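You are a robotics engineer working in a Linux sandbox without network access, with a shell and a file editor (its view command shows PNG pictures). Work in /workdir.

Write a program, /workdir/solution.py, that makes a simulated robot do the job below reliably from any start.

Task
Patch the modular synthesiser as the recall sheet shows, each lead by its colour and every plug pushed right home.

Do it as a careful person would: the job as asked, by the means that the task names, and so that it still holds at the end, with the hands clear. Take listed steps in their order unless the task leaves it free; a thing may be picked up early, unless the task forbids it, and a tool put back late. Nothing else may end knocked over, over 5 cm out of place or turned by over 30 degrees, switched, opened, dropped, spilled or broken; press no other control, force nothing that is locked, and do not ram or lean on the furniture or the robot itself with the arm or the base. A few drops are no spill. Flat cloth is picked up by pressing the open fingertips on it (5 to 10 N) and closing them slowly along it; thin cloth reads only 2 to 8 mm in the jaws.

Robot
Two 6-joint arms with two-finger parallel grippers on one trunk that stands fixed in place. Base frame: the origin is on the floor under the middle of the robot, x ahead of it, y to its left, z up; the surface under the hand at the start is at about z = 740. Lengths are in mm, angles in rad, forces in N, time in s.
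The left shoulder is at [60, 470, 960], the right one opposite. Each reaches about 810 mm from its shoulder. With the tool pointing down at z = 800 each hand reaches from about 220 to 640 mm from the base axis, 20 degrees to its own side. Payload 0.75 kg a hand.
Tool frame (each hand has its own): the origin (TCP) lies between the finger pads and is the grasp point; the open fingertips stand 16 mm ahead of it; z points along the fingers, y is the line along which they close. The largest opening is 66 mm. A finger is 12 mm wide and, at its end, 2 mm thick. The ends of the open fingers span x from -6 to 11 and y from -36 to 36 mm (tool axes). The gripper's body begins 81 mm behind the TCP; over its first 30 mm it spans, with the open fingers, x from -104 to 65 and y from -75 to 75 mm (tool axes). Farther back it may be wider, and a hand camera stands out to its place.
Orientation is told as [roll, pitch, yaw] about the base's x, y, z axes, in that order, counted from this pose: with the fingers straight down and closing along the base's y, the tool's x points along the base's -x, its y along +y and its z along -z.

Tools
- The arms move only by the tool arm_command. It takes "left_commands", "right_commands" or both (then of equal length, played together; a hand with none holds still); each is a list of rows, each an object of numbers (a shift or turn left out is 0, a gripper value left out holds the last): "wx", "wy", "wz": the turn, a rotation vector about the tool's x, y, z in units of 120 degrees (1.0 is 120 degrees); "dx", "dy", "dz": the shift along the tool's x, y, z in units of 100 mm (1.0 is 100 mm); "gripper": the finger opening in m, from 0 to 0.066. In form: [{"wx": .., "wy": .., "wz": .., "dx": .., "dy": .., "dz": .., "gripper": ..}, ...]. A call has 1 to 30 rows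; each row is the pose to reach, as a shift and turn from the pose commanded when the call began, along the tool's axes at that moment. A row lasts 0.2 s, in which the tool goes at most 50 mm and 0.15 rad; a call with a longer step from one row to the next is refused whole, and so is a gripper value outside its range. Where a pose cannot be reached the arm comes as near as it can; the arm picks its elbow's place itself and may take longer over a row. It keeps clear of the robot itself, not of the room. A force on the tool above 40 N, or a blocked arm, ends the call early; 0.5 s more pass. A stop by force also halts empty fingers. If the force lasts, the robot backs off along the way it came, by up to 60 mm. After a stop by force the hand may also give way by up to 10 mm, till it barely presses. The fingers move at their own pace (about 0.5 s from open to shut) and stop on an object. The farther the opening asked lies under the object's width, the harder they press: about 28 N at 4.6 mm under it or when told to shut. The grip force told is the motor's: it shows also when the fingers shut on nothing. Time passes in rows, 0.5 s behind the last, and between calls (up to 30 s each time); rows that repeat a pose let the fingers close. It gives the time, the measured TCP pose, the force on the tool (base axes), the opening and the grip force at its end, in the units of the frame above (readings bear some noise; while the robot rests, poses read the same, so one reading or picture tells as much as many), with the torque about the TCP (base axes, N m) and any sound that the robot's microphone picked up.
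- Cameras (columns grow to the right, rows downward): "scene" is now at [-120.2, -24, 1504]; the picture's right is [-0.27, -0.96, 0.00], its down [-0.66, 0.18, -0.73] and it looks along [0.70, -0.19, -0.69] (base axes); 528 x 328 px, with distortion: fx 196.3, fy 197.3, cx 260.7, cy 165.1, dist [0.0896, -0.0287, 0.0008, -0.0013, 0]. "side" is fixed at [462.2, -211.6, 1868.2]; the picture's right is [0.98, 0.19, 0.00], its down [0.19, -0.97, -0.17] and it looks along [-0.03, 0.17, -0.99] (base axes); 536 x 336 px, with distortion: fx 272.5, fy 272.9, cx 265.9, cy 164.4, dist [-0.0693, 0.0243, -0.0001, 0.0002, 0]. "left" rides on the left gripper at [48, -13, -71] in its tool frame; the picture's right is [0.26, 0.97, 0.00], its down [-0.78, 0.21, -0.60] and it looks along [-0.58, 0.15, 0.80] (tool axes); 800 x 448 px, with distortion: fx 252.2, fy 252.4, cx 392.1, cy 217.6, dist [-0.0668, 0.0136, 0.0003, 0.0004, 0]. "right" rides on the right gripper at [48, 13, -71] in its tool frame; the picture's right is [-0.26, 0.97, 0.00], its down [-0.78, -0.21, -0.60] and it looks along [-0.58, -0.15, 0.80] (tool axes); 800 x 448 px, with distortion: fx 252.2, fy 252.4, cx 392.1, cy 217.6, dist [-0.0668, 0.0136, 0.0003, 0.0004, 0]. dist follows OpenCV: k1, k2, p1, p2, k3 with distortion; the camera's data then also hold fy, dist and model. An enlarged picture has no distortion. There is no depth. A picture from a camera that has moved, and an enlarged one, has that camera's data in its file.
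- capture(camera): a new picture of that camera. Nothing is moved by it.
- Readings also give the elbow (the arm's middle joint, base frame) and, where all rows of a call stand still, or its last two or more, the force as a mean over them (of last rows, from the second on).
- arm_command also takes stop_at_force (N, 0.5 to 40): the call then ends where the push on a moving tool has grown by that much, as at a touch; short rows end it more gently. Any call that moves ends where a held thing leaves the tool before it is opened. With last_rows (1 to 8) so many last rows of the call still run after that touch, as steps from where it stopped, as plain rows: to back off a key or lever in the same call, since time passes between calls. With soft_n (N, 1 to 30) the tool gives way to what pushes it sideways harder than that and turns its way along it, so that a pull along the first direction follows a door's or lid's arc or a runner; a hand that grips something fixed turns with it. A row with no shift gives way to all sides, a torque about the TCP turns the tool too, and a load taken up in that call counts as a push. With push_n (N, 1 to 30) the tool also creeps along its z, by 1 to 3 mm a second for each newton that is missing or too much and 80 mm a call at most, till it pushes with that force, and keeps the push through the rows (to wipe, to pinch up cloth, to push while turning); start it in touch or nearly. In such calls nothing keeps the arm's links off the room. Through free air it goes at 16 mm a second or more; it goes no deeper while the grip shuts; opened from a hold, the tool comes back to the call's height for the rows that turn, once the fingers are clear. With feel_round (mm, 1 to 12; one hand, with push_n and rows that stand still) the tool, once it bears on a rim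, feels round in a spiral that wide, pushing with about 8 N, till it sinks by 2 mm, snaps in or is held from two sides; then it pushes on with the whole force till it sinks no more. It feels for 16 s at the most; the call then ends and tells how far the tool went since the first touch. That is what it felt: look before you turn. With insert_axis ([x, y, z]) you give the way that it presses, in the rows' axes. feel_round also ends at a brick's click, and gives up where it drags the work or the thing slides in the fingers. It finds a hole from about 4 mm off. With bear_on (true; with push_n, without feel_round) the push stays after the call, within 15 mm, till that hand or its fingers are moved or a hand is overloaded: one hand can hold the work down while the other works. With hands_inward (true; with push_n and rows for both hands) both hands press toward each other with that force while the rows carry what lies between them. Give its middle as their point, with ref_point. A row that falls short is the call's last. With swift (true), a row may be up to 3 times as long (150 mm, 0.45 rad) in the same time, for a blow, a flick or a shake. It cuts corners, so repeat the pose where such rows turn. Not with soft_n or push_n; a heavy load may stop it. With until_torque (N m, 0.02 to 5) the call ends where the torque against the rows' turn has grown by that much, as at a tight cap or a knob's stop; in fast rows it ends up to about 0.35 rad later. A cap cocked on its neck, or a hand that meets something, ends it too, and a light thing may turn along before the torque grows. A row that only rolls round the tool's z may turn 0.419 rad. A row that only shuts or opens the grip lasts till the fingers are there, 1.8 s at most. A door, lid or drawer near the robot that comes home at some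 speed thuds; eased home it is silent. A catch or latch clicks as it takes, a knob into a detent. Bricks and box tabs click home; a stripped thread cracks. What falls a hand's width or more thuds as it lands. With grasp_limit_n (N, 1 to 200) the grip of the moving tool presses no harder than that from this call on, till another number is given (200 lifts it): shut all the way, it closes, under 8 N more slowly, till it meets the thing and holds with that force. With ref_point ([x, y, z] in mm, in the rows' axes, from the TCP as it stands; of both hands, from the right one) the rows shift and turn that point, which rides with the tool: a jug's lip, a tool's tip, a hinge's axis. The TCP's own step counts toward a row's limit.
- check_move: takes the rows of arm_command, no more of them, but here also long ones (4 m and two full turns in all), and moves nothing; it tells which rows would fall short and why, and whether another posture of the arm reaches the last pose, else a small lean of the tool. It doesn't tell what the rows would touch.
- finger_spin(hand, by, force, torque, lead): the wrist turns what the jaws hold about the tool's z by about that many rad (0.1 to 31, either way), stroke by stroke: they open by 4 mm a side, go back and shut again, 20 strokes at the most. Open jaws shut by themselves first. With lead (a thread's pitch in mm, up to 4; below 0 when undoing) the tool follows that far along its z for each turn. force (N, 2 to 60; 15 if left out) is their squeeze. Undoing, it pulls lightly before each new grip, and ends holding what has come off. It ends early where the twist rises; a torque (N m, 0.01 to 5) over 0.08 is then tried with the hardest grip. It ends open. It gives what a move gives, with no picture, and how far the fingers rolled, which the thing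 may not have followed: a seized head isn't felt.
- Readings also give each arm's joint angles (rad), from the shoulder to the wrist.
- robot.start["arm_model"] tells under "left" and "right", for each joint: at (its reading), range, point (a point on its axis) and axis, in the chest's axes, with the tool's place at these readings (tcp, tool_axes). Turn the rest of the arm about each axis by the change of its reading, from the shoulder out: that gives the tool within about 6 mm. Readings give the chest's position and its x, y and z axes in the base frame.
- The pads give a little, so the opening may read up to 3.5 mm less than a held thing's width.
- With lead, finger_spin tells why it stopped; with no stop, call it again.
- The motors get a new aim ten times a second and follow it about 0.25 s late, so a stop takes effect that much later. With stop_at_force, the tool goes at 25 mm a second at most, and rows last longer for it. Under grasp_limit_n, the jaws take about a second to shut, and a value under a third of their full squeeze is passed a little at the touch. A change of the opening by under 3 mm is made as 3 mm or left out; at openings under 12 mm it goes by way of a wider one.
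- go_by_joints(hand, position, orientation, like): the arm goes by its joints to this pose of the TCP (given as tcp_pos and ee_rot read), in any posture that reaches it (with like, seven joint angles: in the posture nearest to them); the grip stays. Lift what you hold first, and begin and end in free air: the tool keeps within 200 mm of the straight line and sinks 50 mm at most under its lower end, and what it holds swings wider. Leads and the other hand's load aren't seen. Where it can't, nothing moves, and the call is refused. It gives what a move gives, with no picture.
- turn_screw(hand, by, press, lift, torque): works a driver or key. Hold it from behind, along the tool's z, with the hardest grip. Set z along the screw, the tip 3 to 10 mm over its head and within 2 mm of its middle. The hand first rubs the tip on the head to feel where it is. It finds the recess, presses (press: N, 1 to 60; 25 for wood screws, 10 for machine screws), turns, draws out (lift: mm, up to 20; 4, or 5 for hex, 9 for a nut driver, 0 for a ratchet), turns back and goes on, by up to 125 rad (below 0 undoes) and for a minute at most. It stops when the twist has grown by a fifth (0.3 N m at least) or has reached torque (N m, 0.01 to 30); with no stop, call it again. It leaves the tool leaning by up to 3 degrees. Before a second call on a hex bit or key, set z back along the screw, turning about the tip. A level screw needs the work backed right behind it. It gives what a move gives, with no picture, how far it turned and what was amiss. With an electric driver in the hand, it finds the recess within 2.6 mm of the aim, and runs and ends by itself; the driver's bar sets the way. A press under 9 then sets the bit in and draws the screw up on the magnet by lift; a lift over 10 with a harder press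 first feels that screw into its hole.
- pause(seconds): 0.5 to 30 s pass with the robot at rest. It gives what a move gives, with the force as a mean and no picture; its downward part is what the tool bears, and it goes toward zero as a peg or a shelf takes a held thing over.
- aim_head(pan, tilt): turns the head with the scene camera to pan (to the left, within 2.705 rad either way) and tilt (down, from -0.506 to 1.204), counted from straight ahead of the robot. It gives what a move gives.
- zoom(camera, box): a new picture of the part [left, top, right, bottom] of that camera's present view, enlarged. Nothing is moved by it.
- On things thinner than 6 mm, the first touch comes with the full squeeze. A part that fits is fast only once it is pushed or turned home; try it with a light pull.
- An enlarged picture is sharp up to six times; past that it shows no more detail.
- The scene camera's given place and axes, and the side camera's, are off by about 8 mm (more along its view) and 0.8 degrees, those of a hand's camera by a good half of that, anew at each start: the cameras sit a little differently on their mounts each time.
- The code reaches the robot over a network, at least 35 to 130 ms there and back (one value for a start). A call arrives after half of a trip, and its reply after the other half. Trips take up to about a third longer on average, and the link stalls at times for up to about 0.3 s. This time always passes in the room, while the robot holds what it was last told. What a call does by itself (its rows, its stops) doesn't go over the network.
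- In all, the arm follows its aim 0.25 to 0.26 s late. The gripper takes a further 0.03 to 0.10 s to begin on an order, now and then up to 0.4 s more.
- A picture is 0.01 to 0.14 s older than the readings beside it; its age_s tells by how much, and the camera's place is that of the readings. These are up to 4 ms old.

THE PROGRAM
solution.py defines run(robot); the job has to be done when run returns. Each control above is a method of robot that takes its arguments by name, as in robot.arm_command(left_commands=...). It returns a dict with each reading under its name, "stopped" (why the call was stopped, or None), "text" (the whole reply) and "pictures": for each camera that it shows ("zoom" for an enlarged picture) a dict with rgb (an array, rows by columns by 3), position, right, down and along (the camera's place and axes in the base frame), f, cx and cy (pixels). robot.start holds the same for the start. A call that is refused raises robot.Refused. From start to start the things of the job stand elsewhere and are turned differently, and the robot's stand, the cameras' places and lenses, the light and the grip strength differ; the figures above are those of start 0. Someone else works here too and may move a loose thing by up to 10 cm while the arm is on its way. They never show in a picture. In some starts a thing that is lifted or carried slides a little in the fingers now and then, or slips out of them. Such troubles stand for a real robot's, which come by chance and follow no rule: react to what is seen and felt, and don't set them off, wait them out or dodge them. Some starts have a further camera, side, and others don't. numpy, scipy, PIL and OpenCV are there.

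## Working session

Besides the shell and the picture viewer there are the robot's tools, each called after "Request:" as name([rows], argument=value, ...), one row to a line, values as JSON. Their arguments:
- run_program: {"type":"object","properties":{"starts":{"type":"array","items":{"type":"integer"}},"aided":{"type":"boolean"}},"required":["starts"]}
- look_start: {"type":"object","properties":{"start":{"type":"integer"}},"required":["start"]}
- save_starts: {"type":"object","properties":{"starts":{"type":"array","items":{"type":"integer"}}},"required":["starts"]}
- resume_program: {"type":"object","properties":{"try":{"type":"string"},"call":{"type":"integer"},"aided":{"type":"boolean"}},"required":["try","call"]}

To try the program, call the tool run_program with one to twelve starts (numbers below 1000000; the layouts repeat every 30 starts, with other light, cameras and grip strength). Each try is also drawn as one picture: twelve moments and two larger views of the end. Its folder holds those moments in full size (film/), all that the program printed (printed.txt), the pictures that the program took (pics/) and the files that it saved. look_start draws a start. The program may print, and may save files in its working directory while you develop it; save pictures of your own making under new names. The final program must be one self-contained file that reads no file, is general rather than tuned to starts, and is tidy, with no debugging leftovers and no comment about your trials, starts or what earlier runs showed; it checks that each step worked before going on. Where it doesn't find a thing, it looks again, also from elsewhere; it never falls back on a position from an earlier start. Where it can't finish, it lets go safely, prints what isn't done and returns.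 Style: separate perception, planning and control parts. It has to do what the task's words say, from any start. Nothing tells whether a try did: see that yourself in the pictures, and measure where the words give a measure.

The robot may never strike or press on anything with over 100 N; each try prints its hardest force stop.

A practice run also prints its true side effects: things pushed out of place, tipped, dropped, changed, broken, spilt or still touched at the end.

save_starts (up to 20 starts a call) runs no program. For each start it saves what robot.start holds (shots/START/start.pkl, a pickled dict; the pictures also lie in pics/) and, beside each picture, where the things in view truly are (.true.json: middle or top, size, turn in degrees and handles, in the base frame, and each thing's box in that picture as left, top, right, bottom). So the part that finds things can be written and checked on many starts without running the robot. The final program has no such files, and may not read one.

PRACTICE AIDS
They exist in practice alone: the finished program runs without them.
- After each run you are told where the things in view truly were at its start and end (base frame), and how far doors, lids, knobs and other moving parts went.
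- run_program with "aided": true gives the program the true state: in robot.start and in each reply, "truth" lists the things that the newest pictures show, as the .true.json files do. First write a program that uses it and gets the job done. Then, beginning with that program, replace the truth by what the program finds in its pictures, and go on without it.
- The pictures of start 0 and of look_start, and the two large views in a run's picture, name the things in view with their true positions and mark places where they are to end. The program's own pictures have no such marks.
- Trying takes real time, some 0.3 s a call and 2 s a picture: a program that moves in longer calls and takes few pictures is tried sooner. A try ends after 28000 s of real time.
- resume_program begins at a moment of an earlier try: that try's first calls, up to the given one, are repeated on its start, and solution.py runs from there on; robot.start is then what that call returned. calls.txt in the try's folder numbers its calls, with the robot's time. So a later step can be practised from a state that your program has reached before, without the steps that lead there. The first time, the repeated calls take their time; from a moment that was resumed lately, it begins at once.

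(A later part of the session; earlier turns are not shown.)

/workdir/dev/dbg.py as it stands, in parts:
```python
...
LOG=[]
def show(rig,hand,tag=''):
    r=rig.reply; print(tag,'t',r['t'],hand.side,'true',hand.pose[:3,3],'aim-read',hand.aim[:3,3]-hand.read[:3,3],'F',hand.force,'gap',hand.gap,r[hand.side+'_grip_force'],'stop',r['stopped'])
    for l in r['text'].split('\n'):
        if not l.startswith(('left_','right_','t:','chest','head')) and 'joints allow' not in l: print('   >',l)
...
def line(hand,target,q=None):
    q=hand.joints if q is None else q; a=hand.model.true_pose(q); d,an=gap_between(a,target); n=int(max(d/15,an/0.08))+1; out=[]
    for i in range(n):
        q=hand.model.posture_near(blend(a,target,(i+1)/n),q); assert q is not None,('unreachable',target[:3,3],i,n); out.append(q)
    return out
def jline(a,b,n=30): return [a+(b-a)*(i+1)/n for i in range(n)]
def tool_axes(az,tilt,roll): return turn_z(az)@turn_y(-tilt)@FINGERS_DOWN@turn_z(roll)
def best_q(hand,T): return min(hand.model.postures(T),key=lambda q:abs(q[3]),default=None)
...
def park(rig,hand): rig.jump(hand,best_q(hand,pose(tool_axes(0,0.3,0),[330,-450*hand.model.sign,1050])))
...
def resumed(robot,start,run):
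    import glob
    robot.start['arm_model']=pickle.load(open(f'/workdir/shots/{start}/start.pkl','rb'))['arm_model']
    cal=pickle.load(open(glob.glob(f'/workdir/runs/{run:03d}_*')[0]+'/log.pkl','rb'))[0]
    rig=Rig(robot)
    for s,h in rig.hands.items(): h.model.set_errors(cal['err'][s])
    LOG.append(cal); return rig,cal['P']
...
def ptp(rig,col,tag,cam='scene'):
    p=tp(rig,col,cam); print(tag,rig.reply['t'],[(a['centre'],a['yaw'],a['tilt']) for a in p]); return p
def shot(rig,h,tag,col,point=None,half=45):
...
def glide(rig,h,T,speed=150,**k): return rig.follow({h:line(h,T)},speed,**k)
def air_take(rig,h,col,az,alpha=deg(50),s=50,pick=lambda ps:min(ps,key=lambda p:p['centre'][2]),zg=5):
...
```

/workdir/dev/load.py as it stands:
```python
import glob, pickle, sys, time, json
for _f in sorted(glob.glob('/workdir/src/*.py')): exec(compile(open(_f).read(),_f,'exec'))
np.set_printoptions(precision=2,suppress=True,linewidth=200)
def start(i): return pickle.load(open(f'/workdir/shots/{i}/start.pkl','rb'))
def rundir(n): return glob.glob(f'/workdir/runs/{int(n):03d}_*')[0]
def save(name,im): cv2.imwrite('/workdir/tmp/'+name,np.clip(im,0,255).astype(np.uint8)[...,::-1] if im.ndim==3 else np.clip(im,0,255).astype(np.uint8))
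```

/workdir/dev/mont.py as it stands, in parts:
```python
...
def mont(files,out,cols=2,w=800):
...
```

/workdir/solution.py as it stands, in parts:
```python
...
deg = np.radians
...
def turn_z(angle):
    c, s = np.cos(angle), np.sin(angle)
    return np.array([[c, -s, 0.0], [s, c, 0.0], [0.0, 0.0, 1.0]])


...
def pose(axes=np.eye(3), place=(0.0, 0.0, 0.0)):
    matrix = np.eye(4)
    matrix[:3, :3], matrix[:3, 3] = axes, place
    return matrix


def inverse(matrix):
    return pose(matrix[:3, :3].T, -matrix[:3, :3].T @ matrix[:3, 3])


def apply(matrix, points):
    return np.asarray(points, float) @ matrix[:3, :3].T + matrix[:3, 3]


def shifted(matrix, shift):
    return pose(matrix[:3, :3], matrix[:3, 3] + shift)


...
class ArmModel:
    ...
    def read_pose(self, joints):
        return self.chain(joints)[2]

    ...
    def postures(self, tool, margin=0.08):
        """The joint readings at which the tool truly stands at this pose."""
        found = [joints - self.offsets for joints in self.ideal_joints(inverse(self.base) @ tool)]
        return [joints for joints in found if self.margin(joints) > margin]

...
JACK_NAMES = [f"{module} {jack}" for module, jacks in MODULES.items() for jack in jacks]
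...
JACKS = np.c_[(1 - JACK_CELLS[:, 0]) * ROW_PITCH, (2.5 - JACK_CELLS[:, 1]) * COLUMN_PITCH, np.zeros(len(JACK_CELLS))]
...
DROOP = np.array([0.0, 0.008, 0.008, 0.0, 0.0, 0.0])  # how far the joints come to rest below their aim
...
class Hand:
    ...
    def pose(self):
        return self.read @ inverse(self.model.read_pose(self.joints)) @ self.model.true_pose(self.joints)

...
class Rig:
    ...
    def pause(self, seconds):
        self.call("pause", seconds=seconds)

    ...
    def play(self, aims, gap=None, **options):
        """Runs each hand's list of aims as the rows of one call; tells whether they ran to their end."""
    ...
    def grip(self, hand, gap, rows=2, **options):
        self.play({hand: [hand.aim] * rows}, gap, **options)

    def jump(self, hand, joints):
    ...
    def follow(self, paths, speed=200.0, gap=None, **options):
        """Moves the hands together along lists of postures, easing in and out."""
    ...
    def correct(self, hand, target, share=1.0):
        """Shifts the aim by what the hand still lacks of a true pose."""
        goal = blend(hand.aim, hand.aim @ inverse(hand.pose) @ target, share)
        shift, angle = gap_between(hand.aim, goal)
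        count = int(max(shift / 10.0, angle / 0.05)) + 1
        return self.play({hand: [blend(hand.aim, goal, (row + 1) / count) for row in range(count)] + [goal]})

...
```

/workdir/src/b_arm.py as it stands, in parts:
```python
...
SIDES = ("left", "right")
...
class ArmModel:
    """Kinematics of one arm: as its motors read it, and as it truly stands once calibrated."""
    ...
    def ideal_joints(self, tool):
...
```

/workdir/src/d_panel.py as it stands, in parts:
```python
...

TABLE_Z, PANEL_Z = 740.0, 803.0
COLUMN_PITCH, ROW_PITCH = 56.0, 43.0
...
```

View /workdir/tmp/m.png

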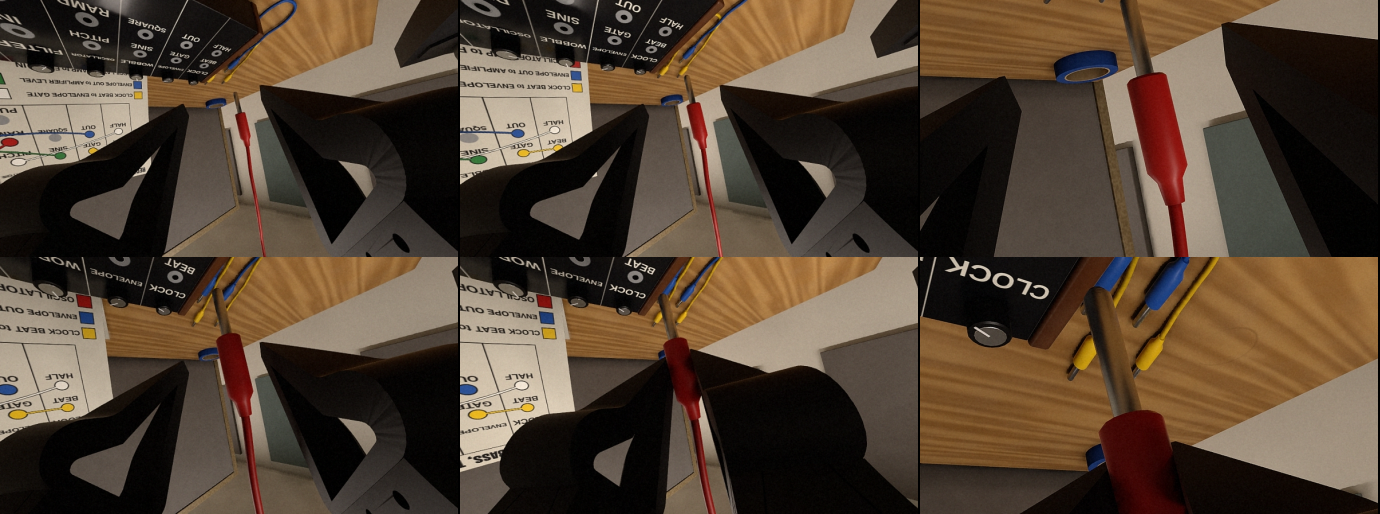

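```bash
cd /workdir; cat >> dev/dbg.py <<'E'
def q_for(h,place,az,roll,tilts=range(20,111,5),j5=0.7):
    out=[]
    for t in tilts:
        for q in h.model.postures(pose(tool_axes(az,deg(t),roll),place),0.1):
            if abs(q[3])<1.6: out.append((abs(q[4]-j5),t,q))
    o=min(out,key=lambda x:x[0]); print('q_for',h.side,o[1],o[2]); return o[2]
def both(rig,qs,speed=150): return rig.follow({h:jline(h.joints,q) for h,q in qs.items()},speed)
def insert_pose(h,tip,P,jack,az,up): return pose(turn_z(az),apply(P,JACKS[JACK_NAMES.index(jack)])+[0,0,up])@inverse(tip)
E
cat > dev/ex8.py <<'E'
def run(robot):
    t0=time.time(); rig,P=resumed(robot,0,7); L,R=rig.hands['left'],rig.hands['right']
    try:
        p=min(ptp(rig,'red','hang'),key=lambda p:p['centre'][2]); tipR=inverse(R.pose)@pose(turn_z(deg(55)),np.array(p['centre'])-[0,0,37.5])
        both(rig,{L:q_for(L,[390,150,1170],deg(-45),0),R:q_for(R,[400,-50,1120],deg(55),deg(40))}); ptp(rig,'red','mid'); show(rig,L)
        both(rig,{L:q_for(L,[370,150,1030],deg(-45),0),R:q_for(R,[410,-30,1330],deg(55),deg(100))}); ptp(rig,'red','swapped'); show(rig,L); print(R.pose[:3,0])
        rig.grip(L,50); glide(rig,L,shifted(L.pose,[-50,90,30]))
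        for i in range(2): rig.pause(.5); ptp(rig,'red','free')
        tipL=air_take(rig,L,'red',deg(-55))
        LOG.append(dict(tag='tips',L=tipL,R=tipR))
        TL=insert_pose(L,tipL,P,'OSCILLATOR RAMP',deg(-55),0); TR=insert_pose(R,tipR,P,'FILTER IN',deg(45),0)
        both(rig,{L:best_q(L,shifted(TL,[-60,170,160])),R:best_q(R,shifted(TR,[0,0,120]))}); ptp(rig,'red','both')
        rig.follow({L:line(L,shifted(TL,[-30,170,100])),R:line(R,shifted(TR,[0,0,14]))},100); rig.correct(R,shifted(TR,[0,0,10])); rig.correct(R,shifted(TR,[0,0,8]))
        print('err',R.pose[:3,3]-TR[:3,3]); shot(rig,R,'hover','red',apply(TR@tipR,[0,0,10]),35); print(LOG[-1]['truth'],apply(TR@tipR,[0,0,0]))
    finally:
        print('real',time.time()-t0); pickle.dump(LOG,open('log.pkl','wb'))
E
cat src/*.py dev/dbg.py dev/ex8.py > solution.py
```

```text
(no output)
```

Request:
resume_program(try="009_start0", call=72, aided=true)

```text
start 0: the program ran to its end; ended at 118 s after 35 calls; force stops 0; side effects: modular red lead b is still touched; modular red lead b does not stay where it was left; picture: runs/010_start0/film.png
truly, at the start (base frame, mm): yellow patch lead middle [496.0, 216.0, 743.0]; yellow patch plug middle [605.0, 281.0, 747.0], turned 108.0 degrees; yellow patch plug middle [629.0, 224.0, 747.0], turned 102.0 degrees; white patch lead middle [424.0, -382.0, 743.0]; white patch plug middle [550.0, -355.0, 747.0], turned 92.0 degrees; white patch plug middle [551.0, -400.0, 747.0], turned 92.0 degrees; blue patch lead middle [412.0, 184.0, 744.0]; blue patch plug middle [533.0, 229.0, 747.0], turned 101.0 degrees; blue patch plug middle [539.0, 184.0, 747.0], turned 99.0 degrees; green patch lead middle [370.0, -286.0, 743.0]; green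 patch plug middle [496.0, -264.0, 747.0], turned 89.0 degrees; green patch plug middle [496.0, -309.0, 747.0], turned 89.0 degrees; red patch lead middle [363.0, 387.0, 743.0]; red patch plug middle [489.0, 408.0, 747.0], turned 89.0 degrees; red patch plug middle [488.0, 363.0, 747.0], turned 89.0 degrees; purple patch lead middle [317.0, -510.0, 743.0]
truly, at the end (base frame, mm): yellow patch lead middle [496.0, 216.0, 743.0]; yellow patch plug middle [605.0, 281.0, 747.0], turned 108.0 degrees; yellow patch plug middle [629.0, 224.0, 747.0], turned 102.0 degrees; white patch lead middle [424.0, -382.0, 743.0]; white patch plug middle [550.0, -355.0, 747.0], turned 92.0 degrees; white patch plug middle [551.0, -400.0, 747.0], turned 92.0 degrees; blue patch lead middle [412.0, 184.0, 744.0]; blue patch plug middle [533.0, 229.0, 747.0], turned 101.0 degrees; blue patch plug middle [539.0, 184.0, 747.0], turned 99.0 degrees; green patch lead middle [370.0, -286.0, 743.0]; green patch plug middle [496.0, -264.0, 747.0], turned 89.0 degrees; green patch plug middle [496.0, -309.0, 747.0], turned 89.0 degrees; red patch lead middle [474.0, -99.0, 809.0]; red patch plug middle [516.0, -39.0, 807.0], turned 27.0 degrees; red patch plug middle [503.0, -134.0, 866.0], turned 126.0 degrees; purple patch lead middle [317.0, -510.0, 743.0]
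hang 85.4 [([414.0, 79.0, 1345.0], 112.0, 179), ([416.0, 66.0, 924.0], 163.0, 5)]
q_for left 50 [ 0.81 -0.16  1.64 -0.08  0.75 -0.01]
q_for right 50 [0.82 0.09 1.49 0.21 0.7  0.53]
mid 88.3 [([406.0, 141.0, 1154.0], 106.0, 140), ([397.0, -39.0, 1100.0], 138.0, 27)]
 t 88.3 left true [ 392.96  146.2  1168.46] aim-read [-3.44  4.61  9.12] F [ 0.9 -2.6  1.4] gap 12.2 28.6 stop None
q_for left 35 [ 0.85 -0.06  1.89 -0.13  0.67  0.05]
q_for right 75 [0.82 0.14 0.97 0.22 0.73 1.61]
swapped 91.2 [([385.0, 142.0, 1026.0], 100.0, 127), ([401.0, -24.0, 1314.0], -8.0, 112)]
 t 91.2 left true [ 374.84  145.13 1042.17] aim-read [-3.59  4.16 -5.4 ] F [ 2.5 -1.5  5.1] gap 12.2 27.8 stop None
[-0.79  0.59  0.17]
free 95.9 [([496.0, -20.0, 980.0], 67.0, 97), ([409.0, -30.0, 1322.0], -12.0, 111)]
free 97.0 [([485.0, 4.0, 975.0], 75.0, 92), ([409.0, -30.0, 1322.0], -12.0, 111)]
hang 97.0 [([469.0, 33.0, 970.0], 85.0, 84), ([409.0, -30.0, 1322.0], -12.0, 111)]
in t 105.4 left true [453.69  34.48 989.91] aim-read [ 1.04 -5.27 13.1 ] F [-1.3  2.1 -0.6] gap 50.2 0.2 stop None
err [-0.12  2.34  0.2 ]
err [-0.32 -0.31 -0.47]
shut t 108.5 left true [453.38  31.18 989.55] aim-read [ 1.46 -4.41 13.39] F [-1.44  1.88 -0.03] gap 0.0 20.0 stop None
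{'name': 'red patch plug', 'centre': [446.0, 24.0, 973.0], 'size': [14.0, 14.0, 75.0], 'yaw': 85.0, 'tilt': 82, 'foot_top_z': [958.0, 989.0]}
centre in tool [ 11.63 -10.2   11.87]
both 112.8 [([530.0, -27.0, 807.0], 63.0, 90), ([501.0, -129.0, 984.0], 126.0, 111)]
err [ 0.64 -0.09  7.65]
[{'name': 'red patch plug', 'centre': [516.0, -39.0, 807.0], 'size': [14.0, 14.0, 75.0], 'yaw': 27.0, 'tilt': 90, 'foot_top_z': [797.0, 817.0]}, {'name': 'red patch plug', 'centre': [503.0, -134.0, 866.0], 'size': [14.0, 14.0, 75.0], 'yaw': 126.0, 'tilt': 112, 'foot_top_z': [844.0, 889.0]}] [ 508.24 -130.96  803.  ]
real 56.67465686798096
```

```bash
cd /workdir; ls runs/010*/pics | grep png | tr '\n' ' '; python3 - <<'E'
import cv2,glob,numpy as np
fs=sorted(glob.glob('runs/010*/pics/*_scene.png'))[-7:]
ims=[cv2.resize(cv2.imread(f)[0:230,110:340],None,fx=1.55,fy=1.55,interpolation=cv2.INTER_CUBIC) for f in fs[:4]]
cv2.imwrite('tmp/m.png',np.hstack(ims))
E
```

```text
091_scene.png 093_scene.png 095_scene.png 099_scene.png 101_scene.png 102_scene.png 106_left.png 107_zoom.png 111_left.png 112_zoom.png 115_left.png 116_zoom.png 118_left.png 119_zoom.png 122_scene.png 126_right.png 127_zoom.png 
```

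View /workdir/tmp/m.png

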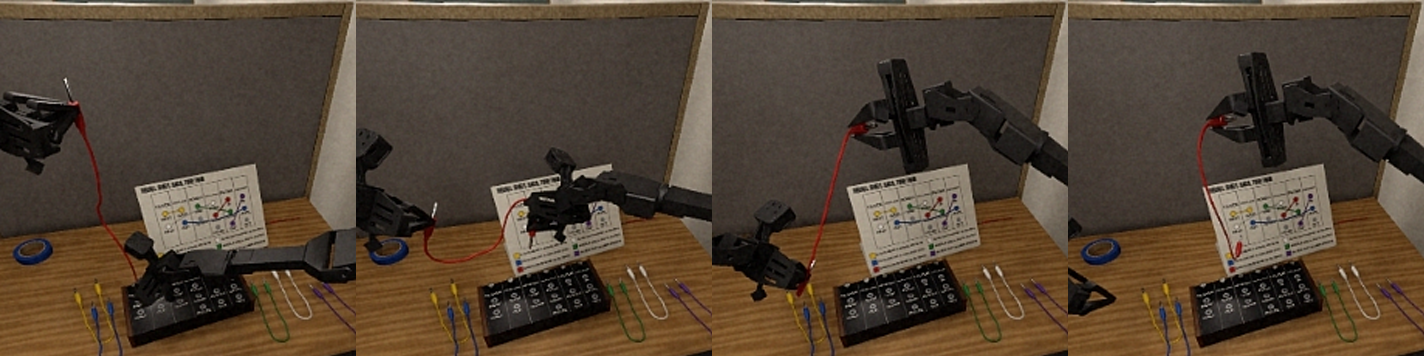

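```bash
cd /workdir; cat > dev/ex8.py <<'E'
def run(robot):
    t0=time.time(); rig,P=resumed(robot,0,7); L,R=rig.hands['left'],rig.hands['right']
    try:
        p=min(ptp(rig,'red','hang'),key=lambda p:p['centre'][2]); tipR=inverse(R.pose)@pose(turn_z(deg(55)),np.array(p['centre'])-[0,0,37.5])
        LOG.append(dict(tag='tips',R=tipR))
        TR=insert_pose(R,tipR,P,'FILTER IN',deg(40),0)
        both(rig,{L:q_for(L,[440,20,1160],deg(-50),0),R:best_q(R,shifted(TR,[0,0,80]))}); ptp(rig,'red','both')
        rig.follow({L:line(L,shifted(L.pose,[0,0,-60])),R:line(R,shifted(TR,[0,0,14]))},100); rig.correct(R,shifted(TR,[0,0,10])); rig.correct(R,shifted(TR,[0,0,8]))
        print('err',R.pose[:3,3]-TR[:3,3]); shot(rig,R,'hover','red',apply(TR@tipR,[0,0,10]),35); print(LOG[-1]['truth'],apply(TR@tipR,[0,0,0]))
        axis=(R.pose[:3,:3].T@[0,0,-1]).tolist(); show(rig,R)
        rig.play({R:[R.aim]*3},push_n=20,feel_round=5,insert_axis=axis); show(rig,R,'felt'); print('err',R.pose[:3,3]-TR[:3,3])
        shot(rig,R,'in','red',apply(TR@tipR,[0,0,10]),35); print(LOG[-1]['truth'])
        rig.pause(.5); show(rig,R,'rest')
    finally:
        print('real',time.time()-t0); pickle.dump(LOG,open('log.pkl','wb'))
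E
cat src/*.py dev/dbg.py dev/ex8.py > solution.py
cat > dev/lm.py <<'E'
import sys; exec(open('/workdir/dev/load.py').read())
sys.path.insert(0,'/workdir'); from dev.mont import mont
L=pickle.load(open(rundir(sys.argv[1])+'/log.pkl','rb'))
mont([l['rgb'][...,::-1].copy() for l in L if l['tag'] in sys.argv[4:]],'/workdir/tmp/m.png',int(sys.argv[2]),int(sys.argv[3]))
E
```

```text
(no output)
```

Request:
resume_program(try="009_start0", call=72, aided=true)

```text
start 0: the program ran to its end; ended at 112 s after 12 calls; force stops 0; side effects: modular red lead a is still touched; modular red lead b is still touched; picture: runs/011_start0/film.png
truly, at the start (base frame, mm): yellow patch lead middle [496.0, 216.0, 743.0]; yellow patch plug middle [605.0, 281.0, 747.0], turned 108.0 degrees; yellow patch plug middle [629.0, 224.0, 747.0], turned 102.0 degrees; white patch lead middle [424.0, -382.0, 743.0]; white patch plug middle [550.0, -355.0, 747.0], turned 92.0 degrees; white patch plug middle [551.0, -400.0, 747.0], turned 92.0 degrees; blue patch lead middle [412.0, 184.0, 744.0]; blue patch plug middle [533.0, 229.0, 747.0], turned 101.0 degrees; blue patch plug middle [539.0, 184.0, 747.0], turned 99.0 degrees; green patch lead middle [370.0, -286.0, 743.0]; green patch plug middle [496.0, -264.0, 747.0], turned 89.0 degrees; green patch plug middle [496.0, -309.0, 747.0], turned 89.0 degrees; red patch lead middle [363.0, 387.0, 743.0]; red patch plug middle [489.0, 408.0, 747.0], turned 89.0 degrees; red patch plug middle [488.0, 363.0, 747.0], turned 89.0 degrees; purple patch lead middle [317.0, -510.0, 743.0]
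truly, at the end (base frame, mm): yellow patch lead middle [496.0, 216.0, 743.0]; yellow patch plug middle [605.0, 281.0, 747.0], turned 108.0 degrees; yellow patch plug middle [629.0, 224.0, 747.0], turned 102.0 degrees; white patch lead middle [424.0, -382.0, 743.0]; white patch plug middle [550.0, -355.0, 747.0], turned 92.0 degrees; white patch plug middle [551.0, -400.0, 747.0], turned 92.0 degrees; blue patch lead middle [412.0, 184.0, 744.0]; blue patch plug middle [533.0, 229.0, 747.0], turned 101.0 degrees; blue patch plug middle [539.0, 184.0, 747.0], turned 99.0 degrees; green patch lead middle [370.0, -286.0, 743.0]; green patch plug middle [496.0, -264.0, 747.0], turned 89.0 degrees; green patch plug middle [496.0, -309.0, 747.0], turned 89.0 degrees; red patch lead middle [486.0, -15.0, 948.0]; red patch plug middle [451.0, 10.0, 1095.0], turned 102.0 degrees; red patch plug middle [505.0, -132.0, 837.0], turned 151.0 degrees; purple patch lead middle [317.0, -510.0, 743.0]
hang 85.4 [([414.0, 79.0, 1345.0], 112.0, 179), ([416.0, 66.0, 924.0], 163.0, 5)]
q_for left 55 [ 0.91  0.24  1.23 -0.1   0.67  0.01]
both 88.3 [([450.0, 12.0, 1145.0], 102.0, 144), ([504.0, -126.0, 912.0], 148.0, 5)]
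err [-1.22  0.47  8.06]
[{'name': 'red patch plug', 'centre': [451.0, 9.0, 1098.0], 'size': [14.0, 14.0, 75.0], 'yaw': 102.0, 'tilt': 145, 'foot_top_z': [1062.0, 1134.0]}, {'name': 'red patch plug', 'centre': [505.0, -130.0, 850.0], 'size': [14.0, 14.0, 75.0], 'yaw': 148.0, 'tilt': 4, 'foot_top_z': [812.0, 888.0]}] [ 508.24 -130.96  803.  ]
 t 92.6 right true [ 502.67 -129.16  864.54] aim-read [  4.23  -4.85 -17.87] F [-0.3  0.8 -0.5] gap 12.2 27.5 stop None
felt t 111.0 right true [ 502.94 -130.5   850.08] aim-read [ 3.03 -2.35 -3.47] F [ 1.52 -0.18  8.32] gap 12.1 27.6 stop None
   > the right tool went since the first touch: [-1.9, -3.3, -2.2]
err [-0.94 -0.88 -6.4 ]
[{'name': 'red patch plug', 'centre': [451.0, 10.0, 1095.0], 'size': [14.0, 14.0, 75.0], 'yaw': 102.0, 'tilt': 144, 'foot_top_z': [1059.0, 1131.0]}, {'name': 'red patch plug', 'centre': [505.0, -132.0, 837.0], 'size': [14.0, 14.0, 75.0], 'yaw': 151.0, 'tilt': 10, 'foot_top_z': [798.0, 876.0]}]
rest t 112.3 right true [ 502.96 -130.41  850.07] aim-read [ 3.03 -2.45 -3.47] F [ 0.01 -2.49  9.64] gap 12.1 28.0 stop None
real 46.09375548362732
```

```bash
cd /workdir; python3 dev/lm.py 11 2 600 hover hoverz in inz
```

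```text
(no output)
```

View /workdir/tmp/m.png

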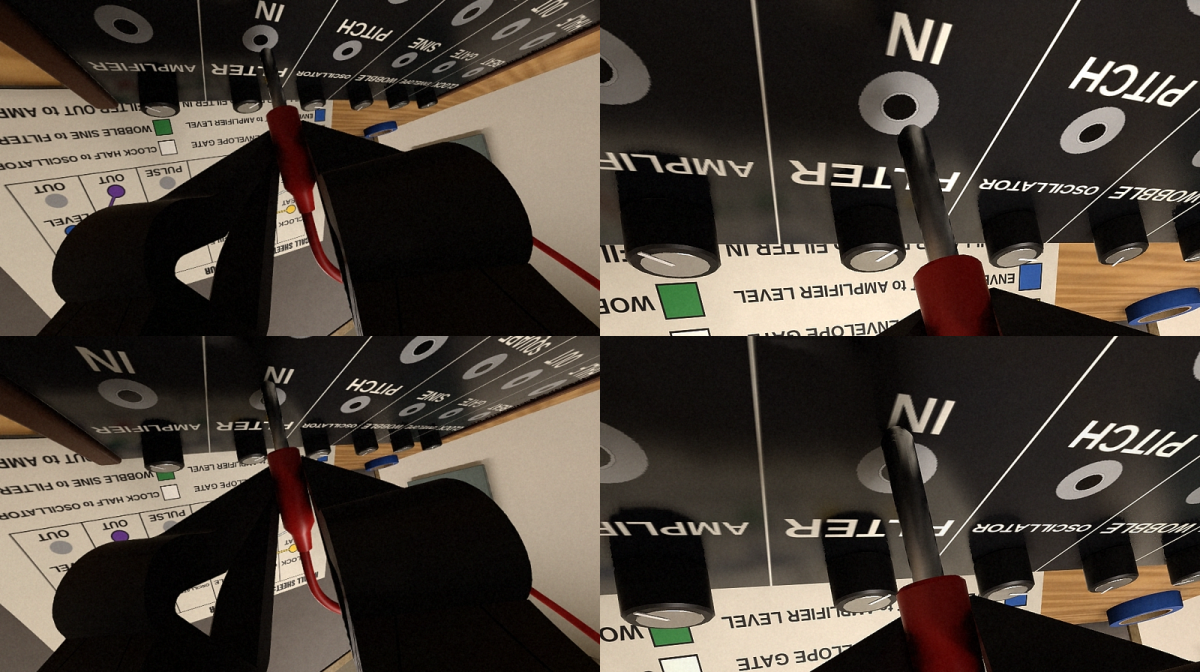

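```bash
cd /workdir; sed -i 's/TABLE_Z, PANEL_Z = 740.0, 803.0/TABLE_Z, PANEL_Z = 740.0, 800.0/' src/d_panel.py; cat > dev/ex9.py <<'E'
def run(robot):
    t0=time.time(); rig,P=resumed(robot,0,7); L,R=rig.hands['left'],rig.hands['right']
    rng=np.random.default_rng(0); D=[]
    def rec(h,tag): D.append(dict(tag=tag,side=h.side,aim=h.aim.copy(),read=h.read.copy(),q=h.joints.copy(),t=rig.reply['t'],F=h.force))
    try:
        for h,place,az in ((R,[505,-130,900],40),(L,[430,0,900],-50)):
            q=best_q(h,pose(tool_axes(deg(az),deg(50),0),place)); rig.jump(h,q); rec(h,'jump')
            for i in range(3): rig.pause(.5); rec(h,'pause')
            a=q-DROOP
            for sgn in (1,-1,1):
                for i in range(8):
                    a=a+sgn*0.003*np.array([1,1,-1,1,1,1]); rig.play({h:[h.model.read_pose(a)]}); rec(h,'ramp')
                for i in range(2): rig.pause(1); rec(h,'pause')
            for i in range(20):
                a=q-DROOP+rng.normal(0,.012,6); rig.play({h:[h.model.read_pose(a)]}); rec(h,'rand')
                if i%4==3: rig.pause(1); rec(h,'pause')
            park(rig,h)
    finally:
        print('real',time.time()-t0); pickle.dump(D,open('log.pkl','wb'))
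E
cat src/*.py dev/dbg.py dev/ex9.py > solution.py
```

```text
(no output)
```

Request:
resume_program(try="007_start0", call=36)

```text
start 0: the program ran to its end; ended at 168 s after 120 calls; force stops 0; side effects: none; picture: runs/012_start0/film.png
truly, at the start (base frame, mm): yellow patch lead middle [496.0, 216.0, 743.0]; yellow patch plug middle [605.0, 281.0, 747.0], turned 108.0 degrees; yellow patch plug middle [629.0, 224.0, 747.0], turned 102.0 degrees; white patch lead middle [424.0, -382.0, 743.0]; white patch plug middle [550.0, -355.0, 747.0], turned 92.0 degrees; white patch plug middle [551.0, -400.0, 747.0], turned 92.0 degrees; blue patch lead middle [412.0, 184.0, 744.0]; blue patch plug middle [533.0, 229.0, 747.0], turned 101.0 degrees; blue patch plug middle [539.0, 184.0, 747.0], turned 99.0 degrees; green patch lead middle [370.0, -286.0, 743.0]; green patch plug middle [496.0, -264.0, 747.0], turned 89.0 degrees; green patch plug middle [496.0, -309.0, 747.0], turned 89.0 degrees; red patch lead middle [363.0, 387.0, 743.0]; red patch plug middle [489.0, 408.0, 747.0], turned 89.0 degrees; red patch plug middle [488.0, 363.0, 747.0], turned 89.0 degrees; purple patch lead middle [317.0, -510.0, 743.0]
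truly, at the end (base frame, mm): yellow patch lead middle [496.0, 216.0, 743.0]; yellow patch plug middle [605.0, 281.0, 747.0], turned 108.0 degrees; yellow patch plug middle [629.0, 224.0, 747.0], turned 102.0 degrees; white patch lead middle [424.0, -382.0, 743.0]; white patch plug middle [550.0, -355.0, 747.0], turned 92.0 degrees; white patch plug middle [551.0, -400.0, 747.0], turned 92.0 degrees; blue patch lead middle [412.0, 184.0, 744.0]; blue patch plug middle [533.0, 229.0, 747.0], turned 101.0 degrees; blue patch plug middle [539.0, 184.0, 747.0], turned 99.0 degrees; green patch lead middle [370.0, -286.0, 743.0]; green patch plug middle [496.0, -264.0, 747.0], turned 89.0 degrees; green patch plug middle [496.0, -309.0, 747.0], turned 89.0 degrees; red patch lead middle [363.0, 387.0, 743.0]; red patch plug middle [489.0, 408.0, 747.0], turned 89.0 degrees; red patch plug middle [488.0, 363.0, 747.0], turned 89.0 degrees; purple patch lead middle [317.0, -510.0, 743.0]
real 64.3185396194458
```

```bash
cd /workdir; cat > dev/an9.py <<'E'
exec(open('dev/load.py').read())
D=pickle.load(open(rundir(12)+'/log.pkl','rb')); M={s:ArmModel(s,start(0)) for s in SIDES}
np.set_printoptions(precision=1,suppress=True,linewidth=200,formatter={'float':'{:6.1f}'.format})
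def ik(m,T,q): return min(m.ideal_joints(T),key=lambda a:np.abs(a-q).max())
prev=None
for d in D:
    m=M[d['side']]; d['a']=ik(m,d['aim'],d['q']); d['qq']=ik(m,d['read'],d['q'])
    if d['side']=='right':
        if prev is None: prev=d; print((d['qq']-d['q'])*1000)
        print(d['tag'].ljust(5),'%6.1f'%d['t'],'da',(d['a']-prev['a'])*1000,'dq',(d['qq']-prev['qq'])*1000,'q-a',(d['qq']-d['a'])*1000); prev=d
E
python3 dev/an9.py
```

```text
[   0.6   -1.5    0.9  -14.6    1.1   14.5]
jump    48.9 da [   0.0    0.0    0.0    0.0    0.0    0.0] dq [   0.0    0.0    0.0    0.0    0.0    0.0] q-a [  -3.9    5.3   17.2  -33.4    5.5   31.7]
pause   50.0 da [   0.0    0.0    0.0    0.0    0.0    0.0] dq [  -0.6    2.1    0.4   45.0   -2.5  -48.2] q-a [  -4.5    7.4   17.6   11.6    3.0  -16.6]
pause   51.2 da [   0.0    0.0    0.0    0.0    0.0    0.0] dq [   0.3    0.3   -0.9   -8.9    0.1    9.1] q-a [  -4.2    7.7   16.6    2.7    3.1   -7.5]
pause   52.3 da [   0.0    0.0    0.0    0.0    0.0    0.0] dq [   0.1    0.2   -0.7   -6.7    0.2    6.7] q-a [  -4.1    7.9   15.9   -4.0    3.3   -0.8]
ramp    53.0 da [   3.0    3.0   -3.0    3.0    3.0    3.0] dq [   2.2    2.4   -2.5  -17.4   -0.8   30.6] q-a [  -4.9    7.3   16.4  -24.3   -0.5   26.8]
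ramp    54.0 da [   3.0    3.0   -3.0    3.0    3.0    3.0] dq [   4.4    3.9   -3.3   27.9    3.7  -26.2] q-a [  -3.6    8.3   16.1    0.6    0.2   -2.4]
ramp    54.9 da [   3.0    3.0   -3.0    3.0    3.0    3.0] dq [   4.8    3.7   -5.4  -71.0    0.9   75.8] q-a [  -1.8    9.0   13.8  -73.4   -1.9   70.4]
ramp    55.7 da [   3.0    3.0   -3.0    3.0    3.0    3.0] dq [   1.1    0.7   -1.6   21.2    1.0   -8.0] q-a [  -3.7    6.6   15.2  -55.3   -3.9   59.4]
ramp    56.4 da [   3.0    3.0   -3.0    3.0    3.0    3.0] dq [   2.3    4.3   -4.3   10.5    6.4   -9.8] q-a [  -4.4    7.9   13.9  -47.8   -0.5   46.6]
ramp    57.3 da [   3.0    3.0   -3.0    3.0    3.0    3.0] dq [   0.8    2.5   -2.5   43.8    9.3  -41.5] q-a [  -6.6    7.5   14.4   -7.1    5.7    2.1]
ramp    58.3 da [   3.0    3.0   -3.0    3.0    3.0    3.0] dq [   5.7    4.3   -3.7  -20.9    0.1   31.0] q-a [  -3.9    8.8   13.7  -31.0    2.8   30.1]
ramp    59.1 da [   3.0    3.0   -3.0    3.0    3.0    3.0] dq [   2.7    1.8    0.4   29.7   -0.7  -26.1] q-a [  -4.2    7.6   17.0   -4.2   -0.9    1.1]
pause   60.6 da [   0.0    0.0    0.0    0.0    0.0    0.0] dq [  -0.8    0.9   -1.1   32.1    2.6  -24.0] q-a [  -5.0    8.5   16.0   27.9    1.7  -23.0]
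pause   62.2 da [   0.0    0.0    0.0    0.0    0.0    0.0] dq [   1.0    0.7   -1.3   -8.1   -0.5    8.8] q-a [  -4.0    9.2   14.6   19.8    1.2  -14.2]
ramp    63.0 da [  -3.0   -3.0    3.0   -3.0   -3.0   -3.0] dq [   0.1    0.0   -0.5  -15.4    0.8   -3.1] q-a [  -0.9   12.2   11.2    7.3    5.0  -14.3]
ramp    63.8 da [  -3.0   -3.0    3.0   -3.0   -3.0   -3.0] dq [   0.1    0.2   -0.4  -40.9   -1.8   39.8] q-a [   2.3   15.5    7.8  -30.6    6.2   28.6]
ramp    64.7 da [  -3.0   -3.0    3.0   -3.0   -3.0   -3.0] dq [  -0.5   -0.3   -0.5   -8.5   -6.8    0.9] q-a [   4.8   18.2    4.3  -36.1    2.4   32.5]
ramp    65.6 da [  -3.0   -3.0    3.0   -3.0   -3.0   -3.0] dq [  -3.2   -0.8    3.5   42.7   -0.8  -43.0] q-a [   4.5   20.3    4.8    9.6    4.6   -7.5]
ramp    66.4 da [  -3.0   -3.0    3.0   -3.0   -3.0   -3.0] dq [  -0.9    1.0   -0.4  -18.9   -4.9   16.1] q-a [   6.6   24.3    1.3   -6.3    2.7   11.6]
ramp    67.2 da [  -3.0   -3.0    3.0   -3.0   -3.0   -3.0] dq [  -4.2   -1.0    5.4   30.2   -2.6  -37.1] q-a [   5.4   26.3    3.7   26.9    3.1  -22.5]
ramp    68.0 da [  -3.0   -3.0    3.0   -3.0   -3.0   -3.0] dq [  -3.1    0.5    2.4  -33.7   -2.5   26.5] q-a [   5.2   29.7    3.1   -3.8    3.6    7.0]
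ramp    68.8 da [  -3.0   -3.0    3.0   -3.0   -3.0   -3.0] dq [  -2.8   -0.0    1.2   12.6   -1.5  -17.2] q-a [   5.4   32.7    1.3   11.8    5.1   -7.2]
pause   70.3 da [   0.0    0.0    0.0    0.0    0.0    0.0] dq [  -0.8   -0.8    1.4   21.9   -0.5  -20.6] q-a [   4.7   31.9    2.7   33.8    4.5  -27.8]
pause   71.9 da [   0.0    0.0    0.0    0.0    0.0    0.0] dq [  -0.4   -0.3    0.5    4.2    0.2   -4.5] q-a [   4.3   31.6    3.2   38.0    4.7  -32.2]
ramp    72.7 da [   3.0    3.0   -3.0    3.0    3.0    3.0] dq [  -0.3   -0.5   -0.2   -6.5   -1.5    6.9] q-a [   1.0   28.1    6.0   28.5    0.2  -28.4]
ramp    73.5 da [   3.0    3.0   -3.0    3.0    3.0    3.0] dq [   0.5   -0.3    0.6    2.0   -1.4    1.6] q-a [  -1.5   24.8    9.6   27.4   -4.2  -29.7]
ramp    74.2 da [   3.0    3.0   -3.0    3.0    3.0    3.0] dq [   1.0   -0.4    0.9  -46.8    4.7   56.0] q-a [  -3.5   21.4   13.4  -22.4   -2.5   23.3]
ramp    75.0 da [   3.0    3.0   -3.0    3.0    3.0    3.0] dq [   0.7    1.2   -2.8   17.0    8.2  -12.9] q-a [  -5.9   19.6   13.6   -8.4    2.7    7.4]
ramp    75.8 da [   3.0    3.0   -3.0    3.0    3.0    3.0] dq [   3.3   -1.2    1.7   23.0    1.8  -20.8] q-a [  -5.5   15.4   18.3   11.7    1.4  -16.4]
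ramp    76.6 da [   3.0    3.0   -3.0    3.0    3.0    3.0] dq [   4.8    0.5   -4.5  -12.7    1.7   20.5] q-a [  -3.7   12.9   16.8   -4.0    0.1    1.1]
ramp    77.4 da [   3.0    3.0   -3.0    3.0    3.0    3.0] dq [   5.0   -0.6   -1.3   14.9   -1.8   -9.3] q-a [  -1.7    9.3   18.6    8.0   -4.7  -11.2]
ramp    78.2 da [   3.0    3.0   -3.0    3.0    3.0    3.0] dq [   1.2    0.5   -3.9   -2.2    2.8   12.3] q-a [  -3.5    6.8   17.7    2.8   -4.9   -1.9]
pause   79.8 da [   0.0    0.0    0.0    0.0    0.0    0.0] dq [   1.2    0.1    0.4   15.4   -2.4  -16.3] q-a [  -2.2    6.9   18.1   18.2   -7.3  -18.2]
pause   81.4 da [   0.0    0.0    0.0    0.0    0.0    0.0] dq [   1.3    0.1   -0.7   -9.6   -0.7   10.5] q-a [  -1.0    7.1   17.5    8.6   -8.0   -7.7]
rand    82.2 da [ -22.5  -25.6   31.7  -22.7  -30.4  -19.7] dq [ -18.2    0.1   14.0  -55.0  -13.6   15.2] q-a [   3.3   32.8   -0.2  -23.7    8.9   27.1]
rand    82.9 da [  14.1   13.0  -16.1  -16.4   -1.1   -3.8] dq [   6.8   -1.5    0.1  -27.6   -6.6   -1.3] q-a [  -4.0   18.3   16.0  -34.8    3.3   29.6]
rand    83.7 da [ -43.5  -14.0   -6.5    6.4    0.9   -4.3] dq [ -36.6   -2.7   -3.8    2.9    0.2    4.5] q-a [   2.9   29.6   18.8  -38.3    2.5   38.4]
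rand    84.7 da [  32.8   15.1   13.4   25.2   -1.5    8.0] dq [  27.8   -0.2    1.1   75.2   -1.7  -43.5] q-a [  -2.1   14.2    6.4   11.6    2.3  -13.1]
pause   86.3 da [   0.0    0.0    0.0    0.0    0.0    0.0] dq [   0.2   -0.1    1.1   -6.4   -0.5    5.3] q-a [  -1.9   14.1    7.5    5.2    1.8   -7.8]
rand    87.2 da [   5.9  -11.4   -7.4  -27.5    2.5   -1.6] dq [   0.1   -0.9    1.1  -16.2    8.1  -14.1] q-a [  -7.6   24.6   16.0   16.5    7.4  -20.3]
rand    88.2 da [ -23.0   -3.6    7.0   17.6    8.1    1.6] dq [ -11.2    1.2   -0.8  -10.1    3.6   30.7] q-a [   4.2   29.5    8.2  -11.2    2.9    8.8]
rand    89.1 da [   4.3    1.0   11.3   11.4  -17.7   13.9] dq [  -0.2   -1.3    6.5   60.0  -11.6  -34.9] q-a [  -0.3   27.2    3.4   37.3    9.0  -40.0]
rand    89.9 da [  24.0   10.9   -6.2  -21.7   32.6    5.4] dq [  21.8   -0.7    3.5  -44.7   21.6   27.2] q-a [  -2.5   15.6   13.1   14.3   -2.0  -18.2]
pause   91.5 da [   0.0    0.0    0.0    0.0    0.0    0.0] dq [  -0.9    0.0   -0.5   12.1    3.6  -15.3] q-a [  -3.4   15.7   12.6   26.4    1.6  -33.5]
rand    92.2 da [   5.5    6.4    1.1  -10.7  -17.5  -15.6] dq [   2.9   -0.3   -0.7  -22.3  -11.4    6.2] q-a [  -6.0    8.9   10.8   14.8    7.8  -11.7]
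rand    93.0 da [ -37.1  -11.0    0.9   22.9  -14.2  -15.8] dq [ -30.1    0.6   -0.5   11.0  -16.0   -5.2] q-a [   1.0   20.5    9.4    2.9    5.9   -1.1]
rand    93.8 da [  10.2  -18.8   15.7  -14.3   18.2    4.8] dq [   1.6   -6.3    9.1    2.0   15.0  -12.7] q-a [  -7.6   33.1    2.7   19.2    2.8  -18.6]
rand    94.6 da [  24.2   29.9  -13.3  -20.5   -3.3   11.3] dq [  32.5    2.2    0.7   -2.3  -11.2   -4.4] q-a [   0.7    5.4   16.7   37.4   -5.0  -34.4]
pause   96.2 da [   0.0    0.0    0.0    0.0    0.0    0.0] dq [   0.5    0.4   -0.3  -11.5   -1.4   11.1] q-a [   1.1    5.7   16.4   25.9   -6.4  -23.2]
rand    96.9 da [  -7.0  -23.3   14.3   10.6   -8.6    3.0] dq [  -0.5    0.8    2.9   -0.6   -2.9    8.2] q-a [   7.6   29.8    5.1   14.7   -0.8  -18.0]
rand    98.0 da [ -11.5   31.4  -19.6    8.2    3.4  -24.3] dq [ -14.7    8.9   -6.1   63.9    5.8  -73.5] q-a [   4.4    7.3   18.5   70.4    1.6  -67.2]
rand    98.8 da [ -15.9  -16.5    4.7   23.1   -4.5   33.4] dq [ -15.3    0.5   -0.9   -9.4   -2.2   55.4] q-a [   5.0   24.3   12.8   37.8    3.9  -45.2]
rand    99.5 da [  11.9   11.3  -12.2  -24.4   12.1   -7.9] dq [   0.4    0.0   -9.1  -20.7   11.2   -0.2] q-a [  -6.4   13.0   15.9   41.5    3.0  -37.6]
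pause  101.1 da [   0.0    0.0    0.0    0.0    0.0    0.0] dq [   1.9   -0.1   -1.2  -19.8    0.3   18.5] q-a [  -4.5   12.9   14.7   21.6    3.3  -19.1]
rand   101.9 da [   5.4  -25.9  -10.9   -8.0    3.0   -0.5] dq [   5.2   -5.5  -11.5  -47.3    5.8   36.0] q-a [  -4.7   33.3   14.1  -17.7    6.1   17.4]
rand   102.7 da [  -3.9   -5.9   26.6    1.5  -14.6   -4.4] dq [   0.7   -6.0   13.6   86.2  -16.1  -87.9] q-a [  -0.1   33.2    1.1   67.0    4.6  -66.0]
rand   103.5 da [ -25.0   17.5  -17.5   16.7    7.6   -5.0] dq [ -22.7   -0.2   -5.5  -57.5    9.1   64.7] q-a [   2.2   15.5   13.1   -7.2    6.1    3.7]
rand   104.3 da [  35.3  -13.7   24.0    7.4   11.0   11.6] dq [  32.3   -0.2   14.5   60.8    3.2  -42.1] q-a [  -0.8   29.0    3.6   46.2   -1.8  -50.0]
pause  105.8 da [   0.0    0.0    0.0    0.0    0.0    0.0] dq [  -0.4   -0.3    1.8   30.6    0.6  -27.6] q-a [  -1.2   28.7    5.3   76.8   -1.2  -77.5]
```

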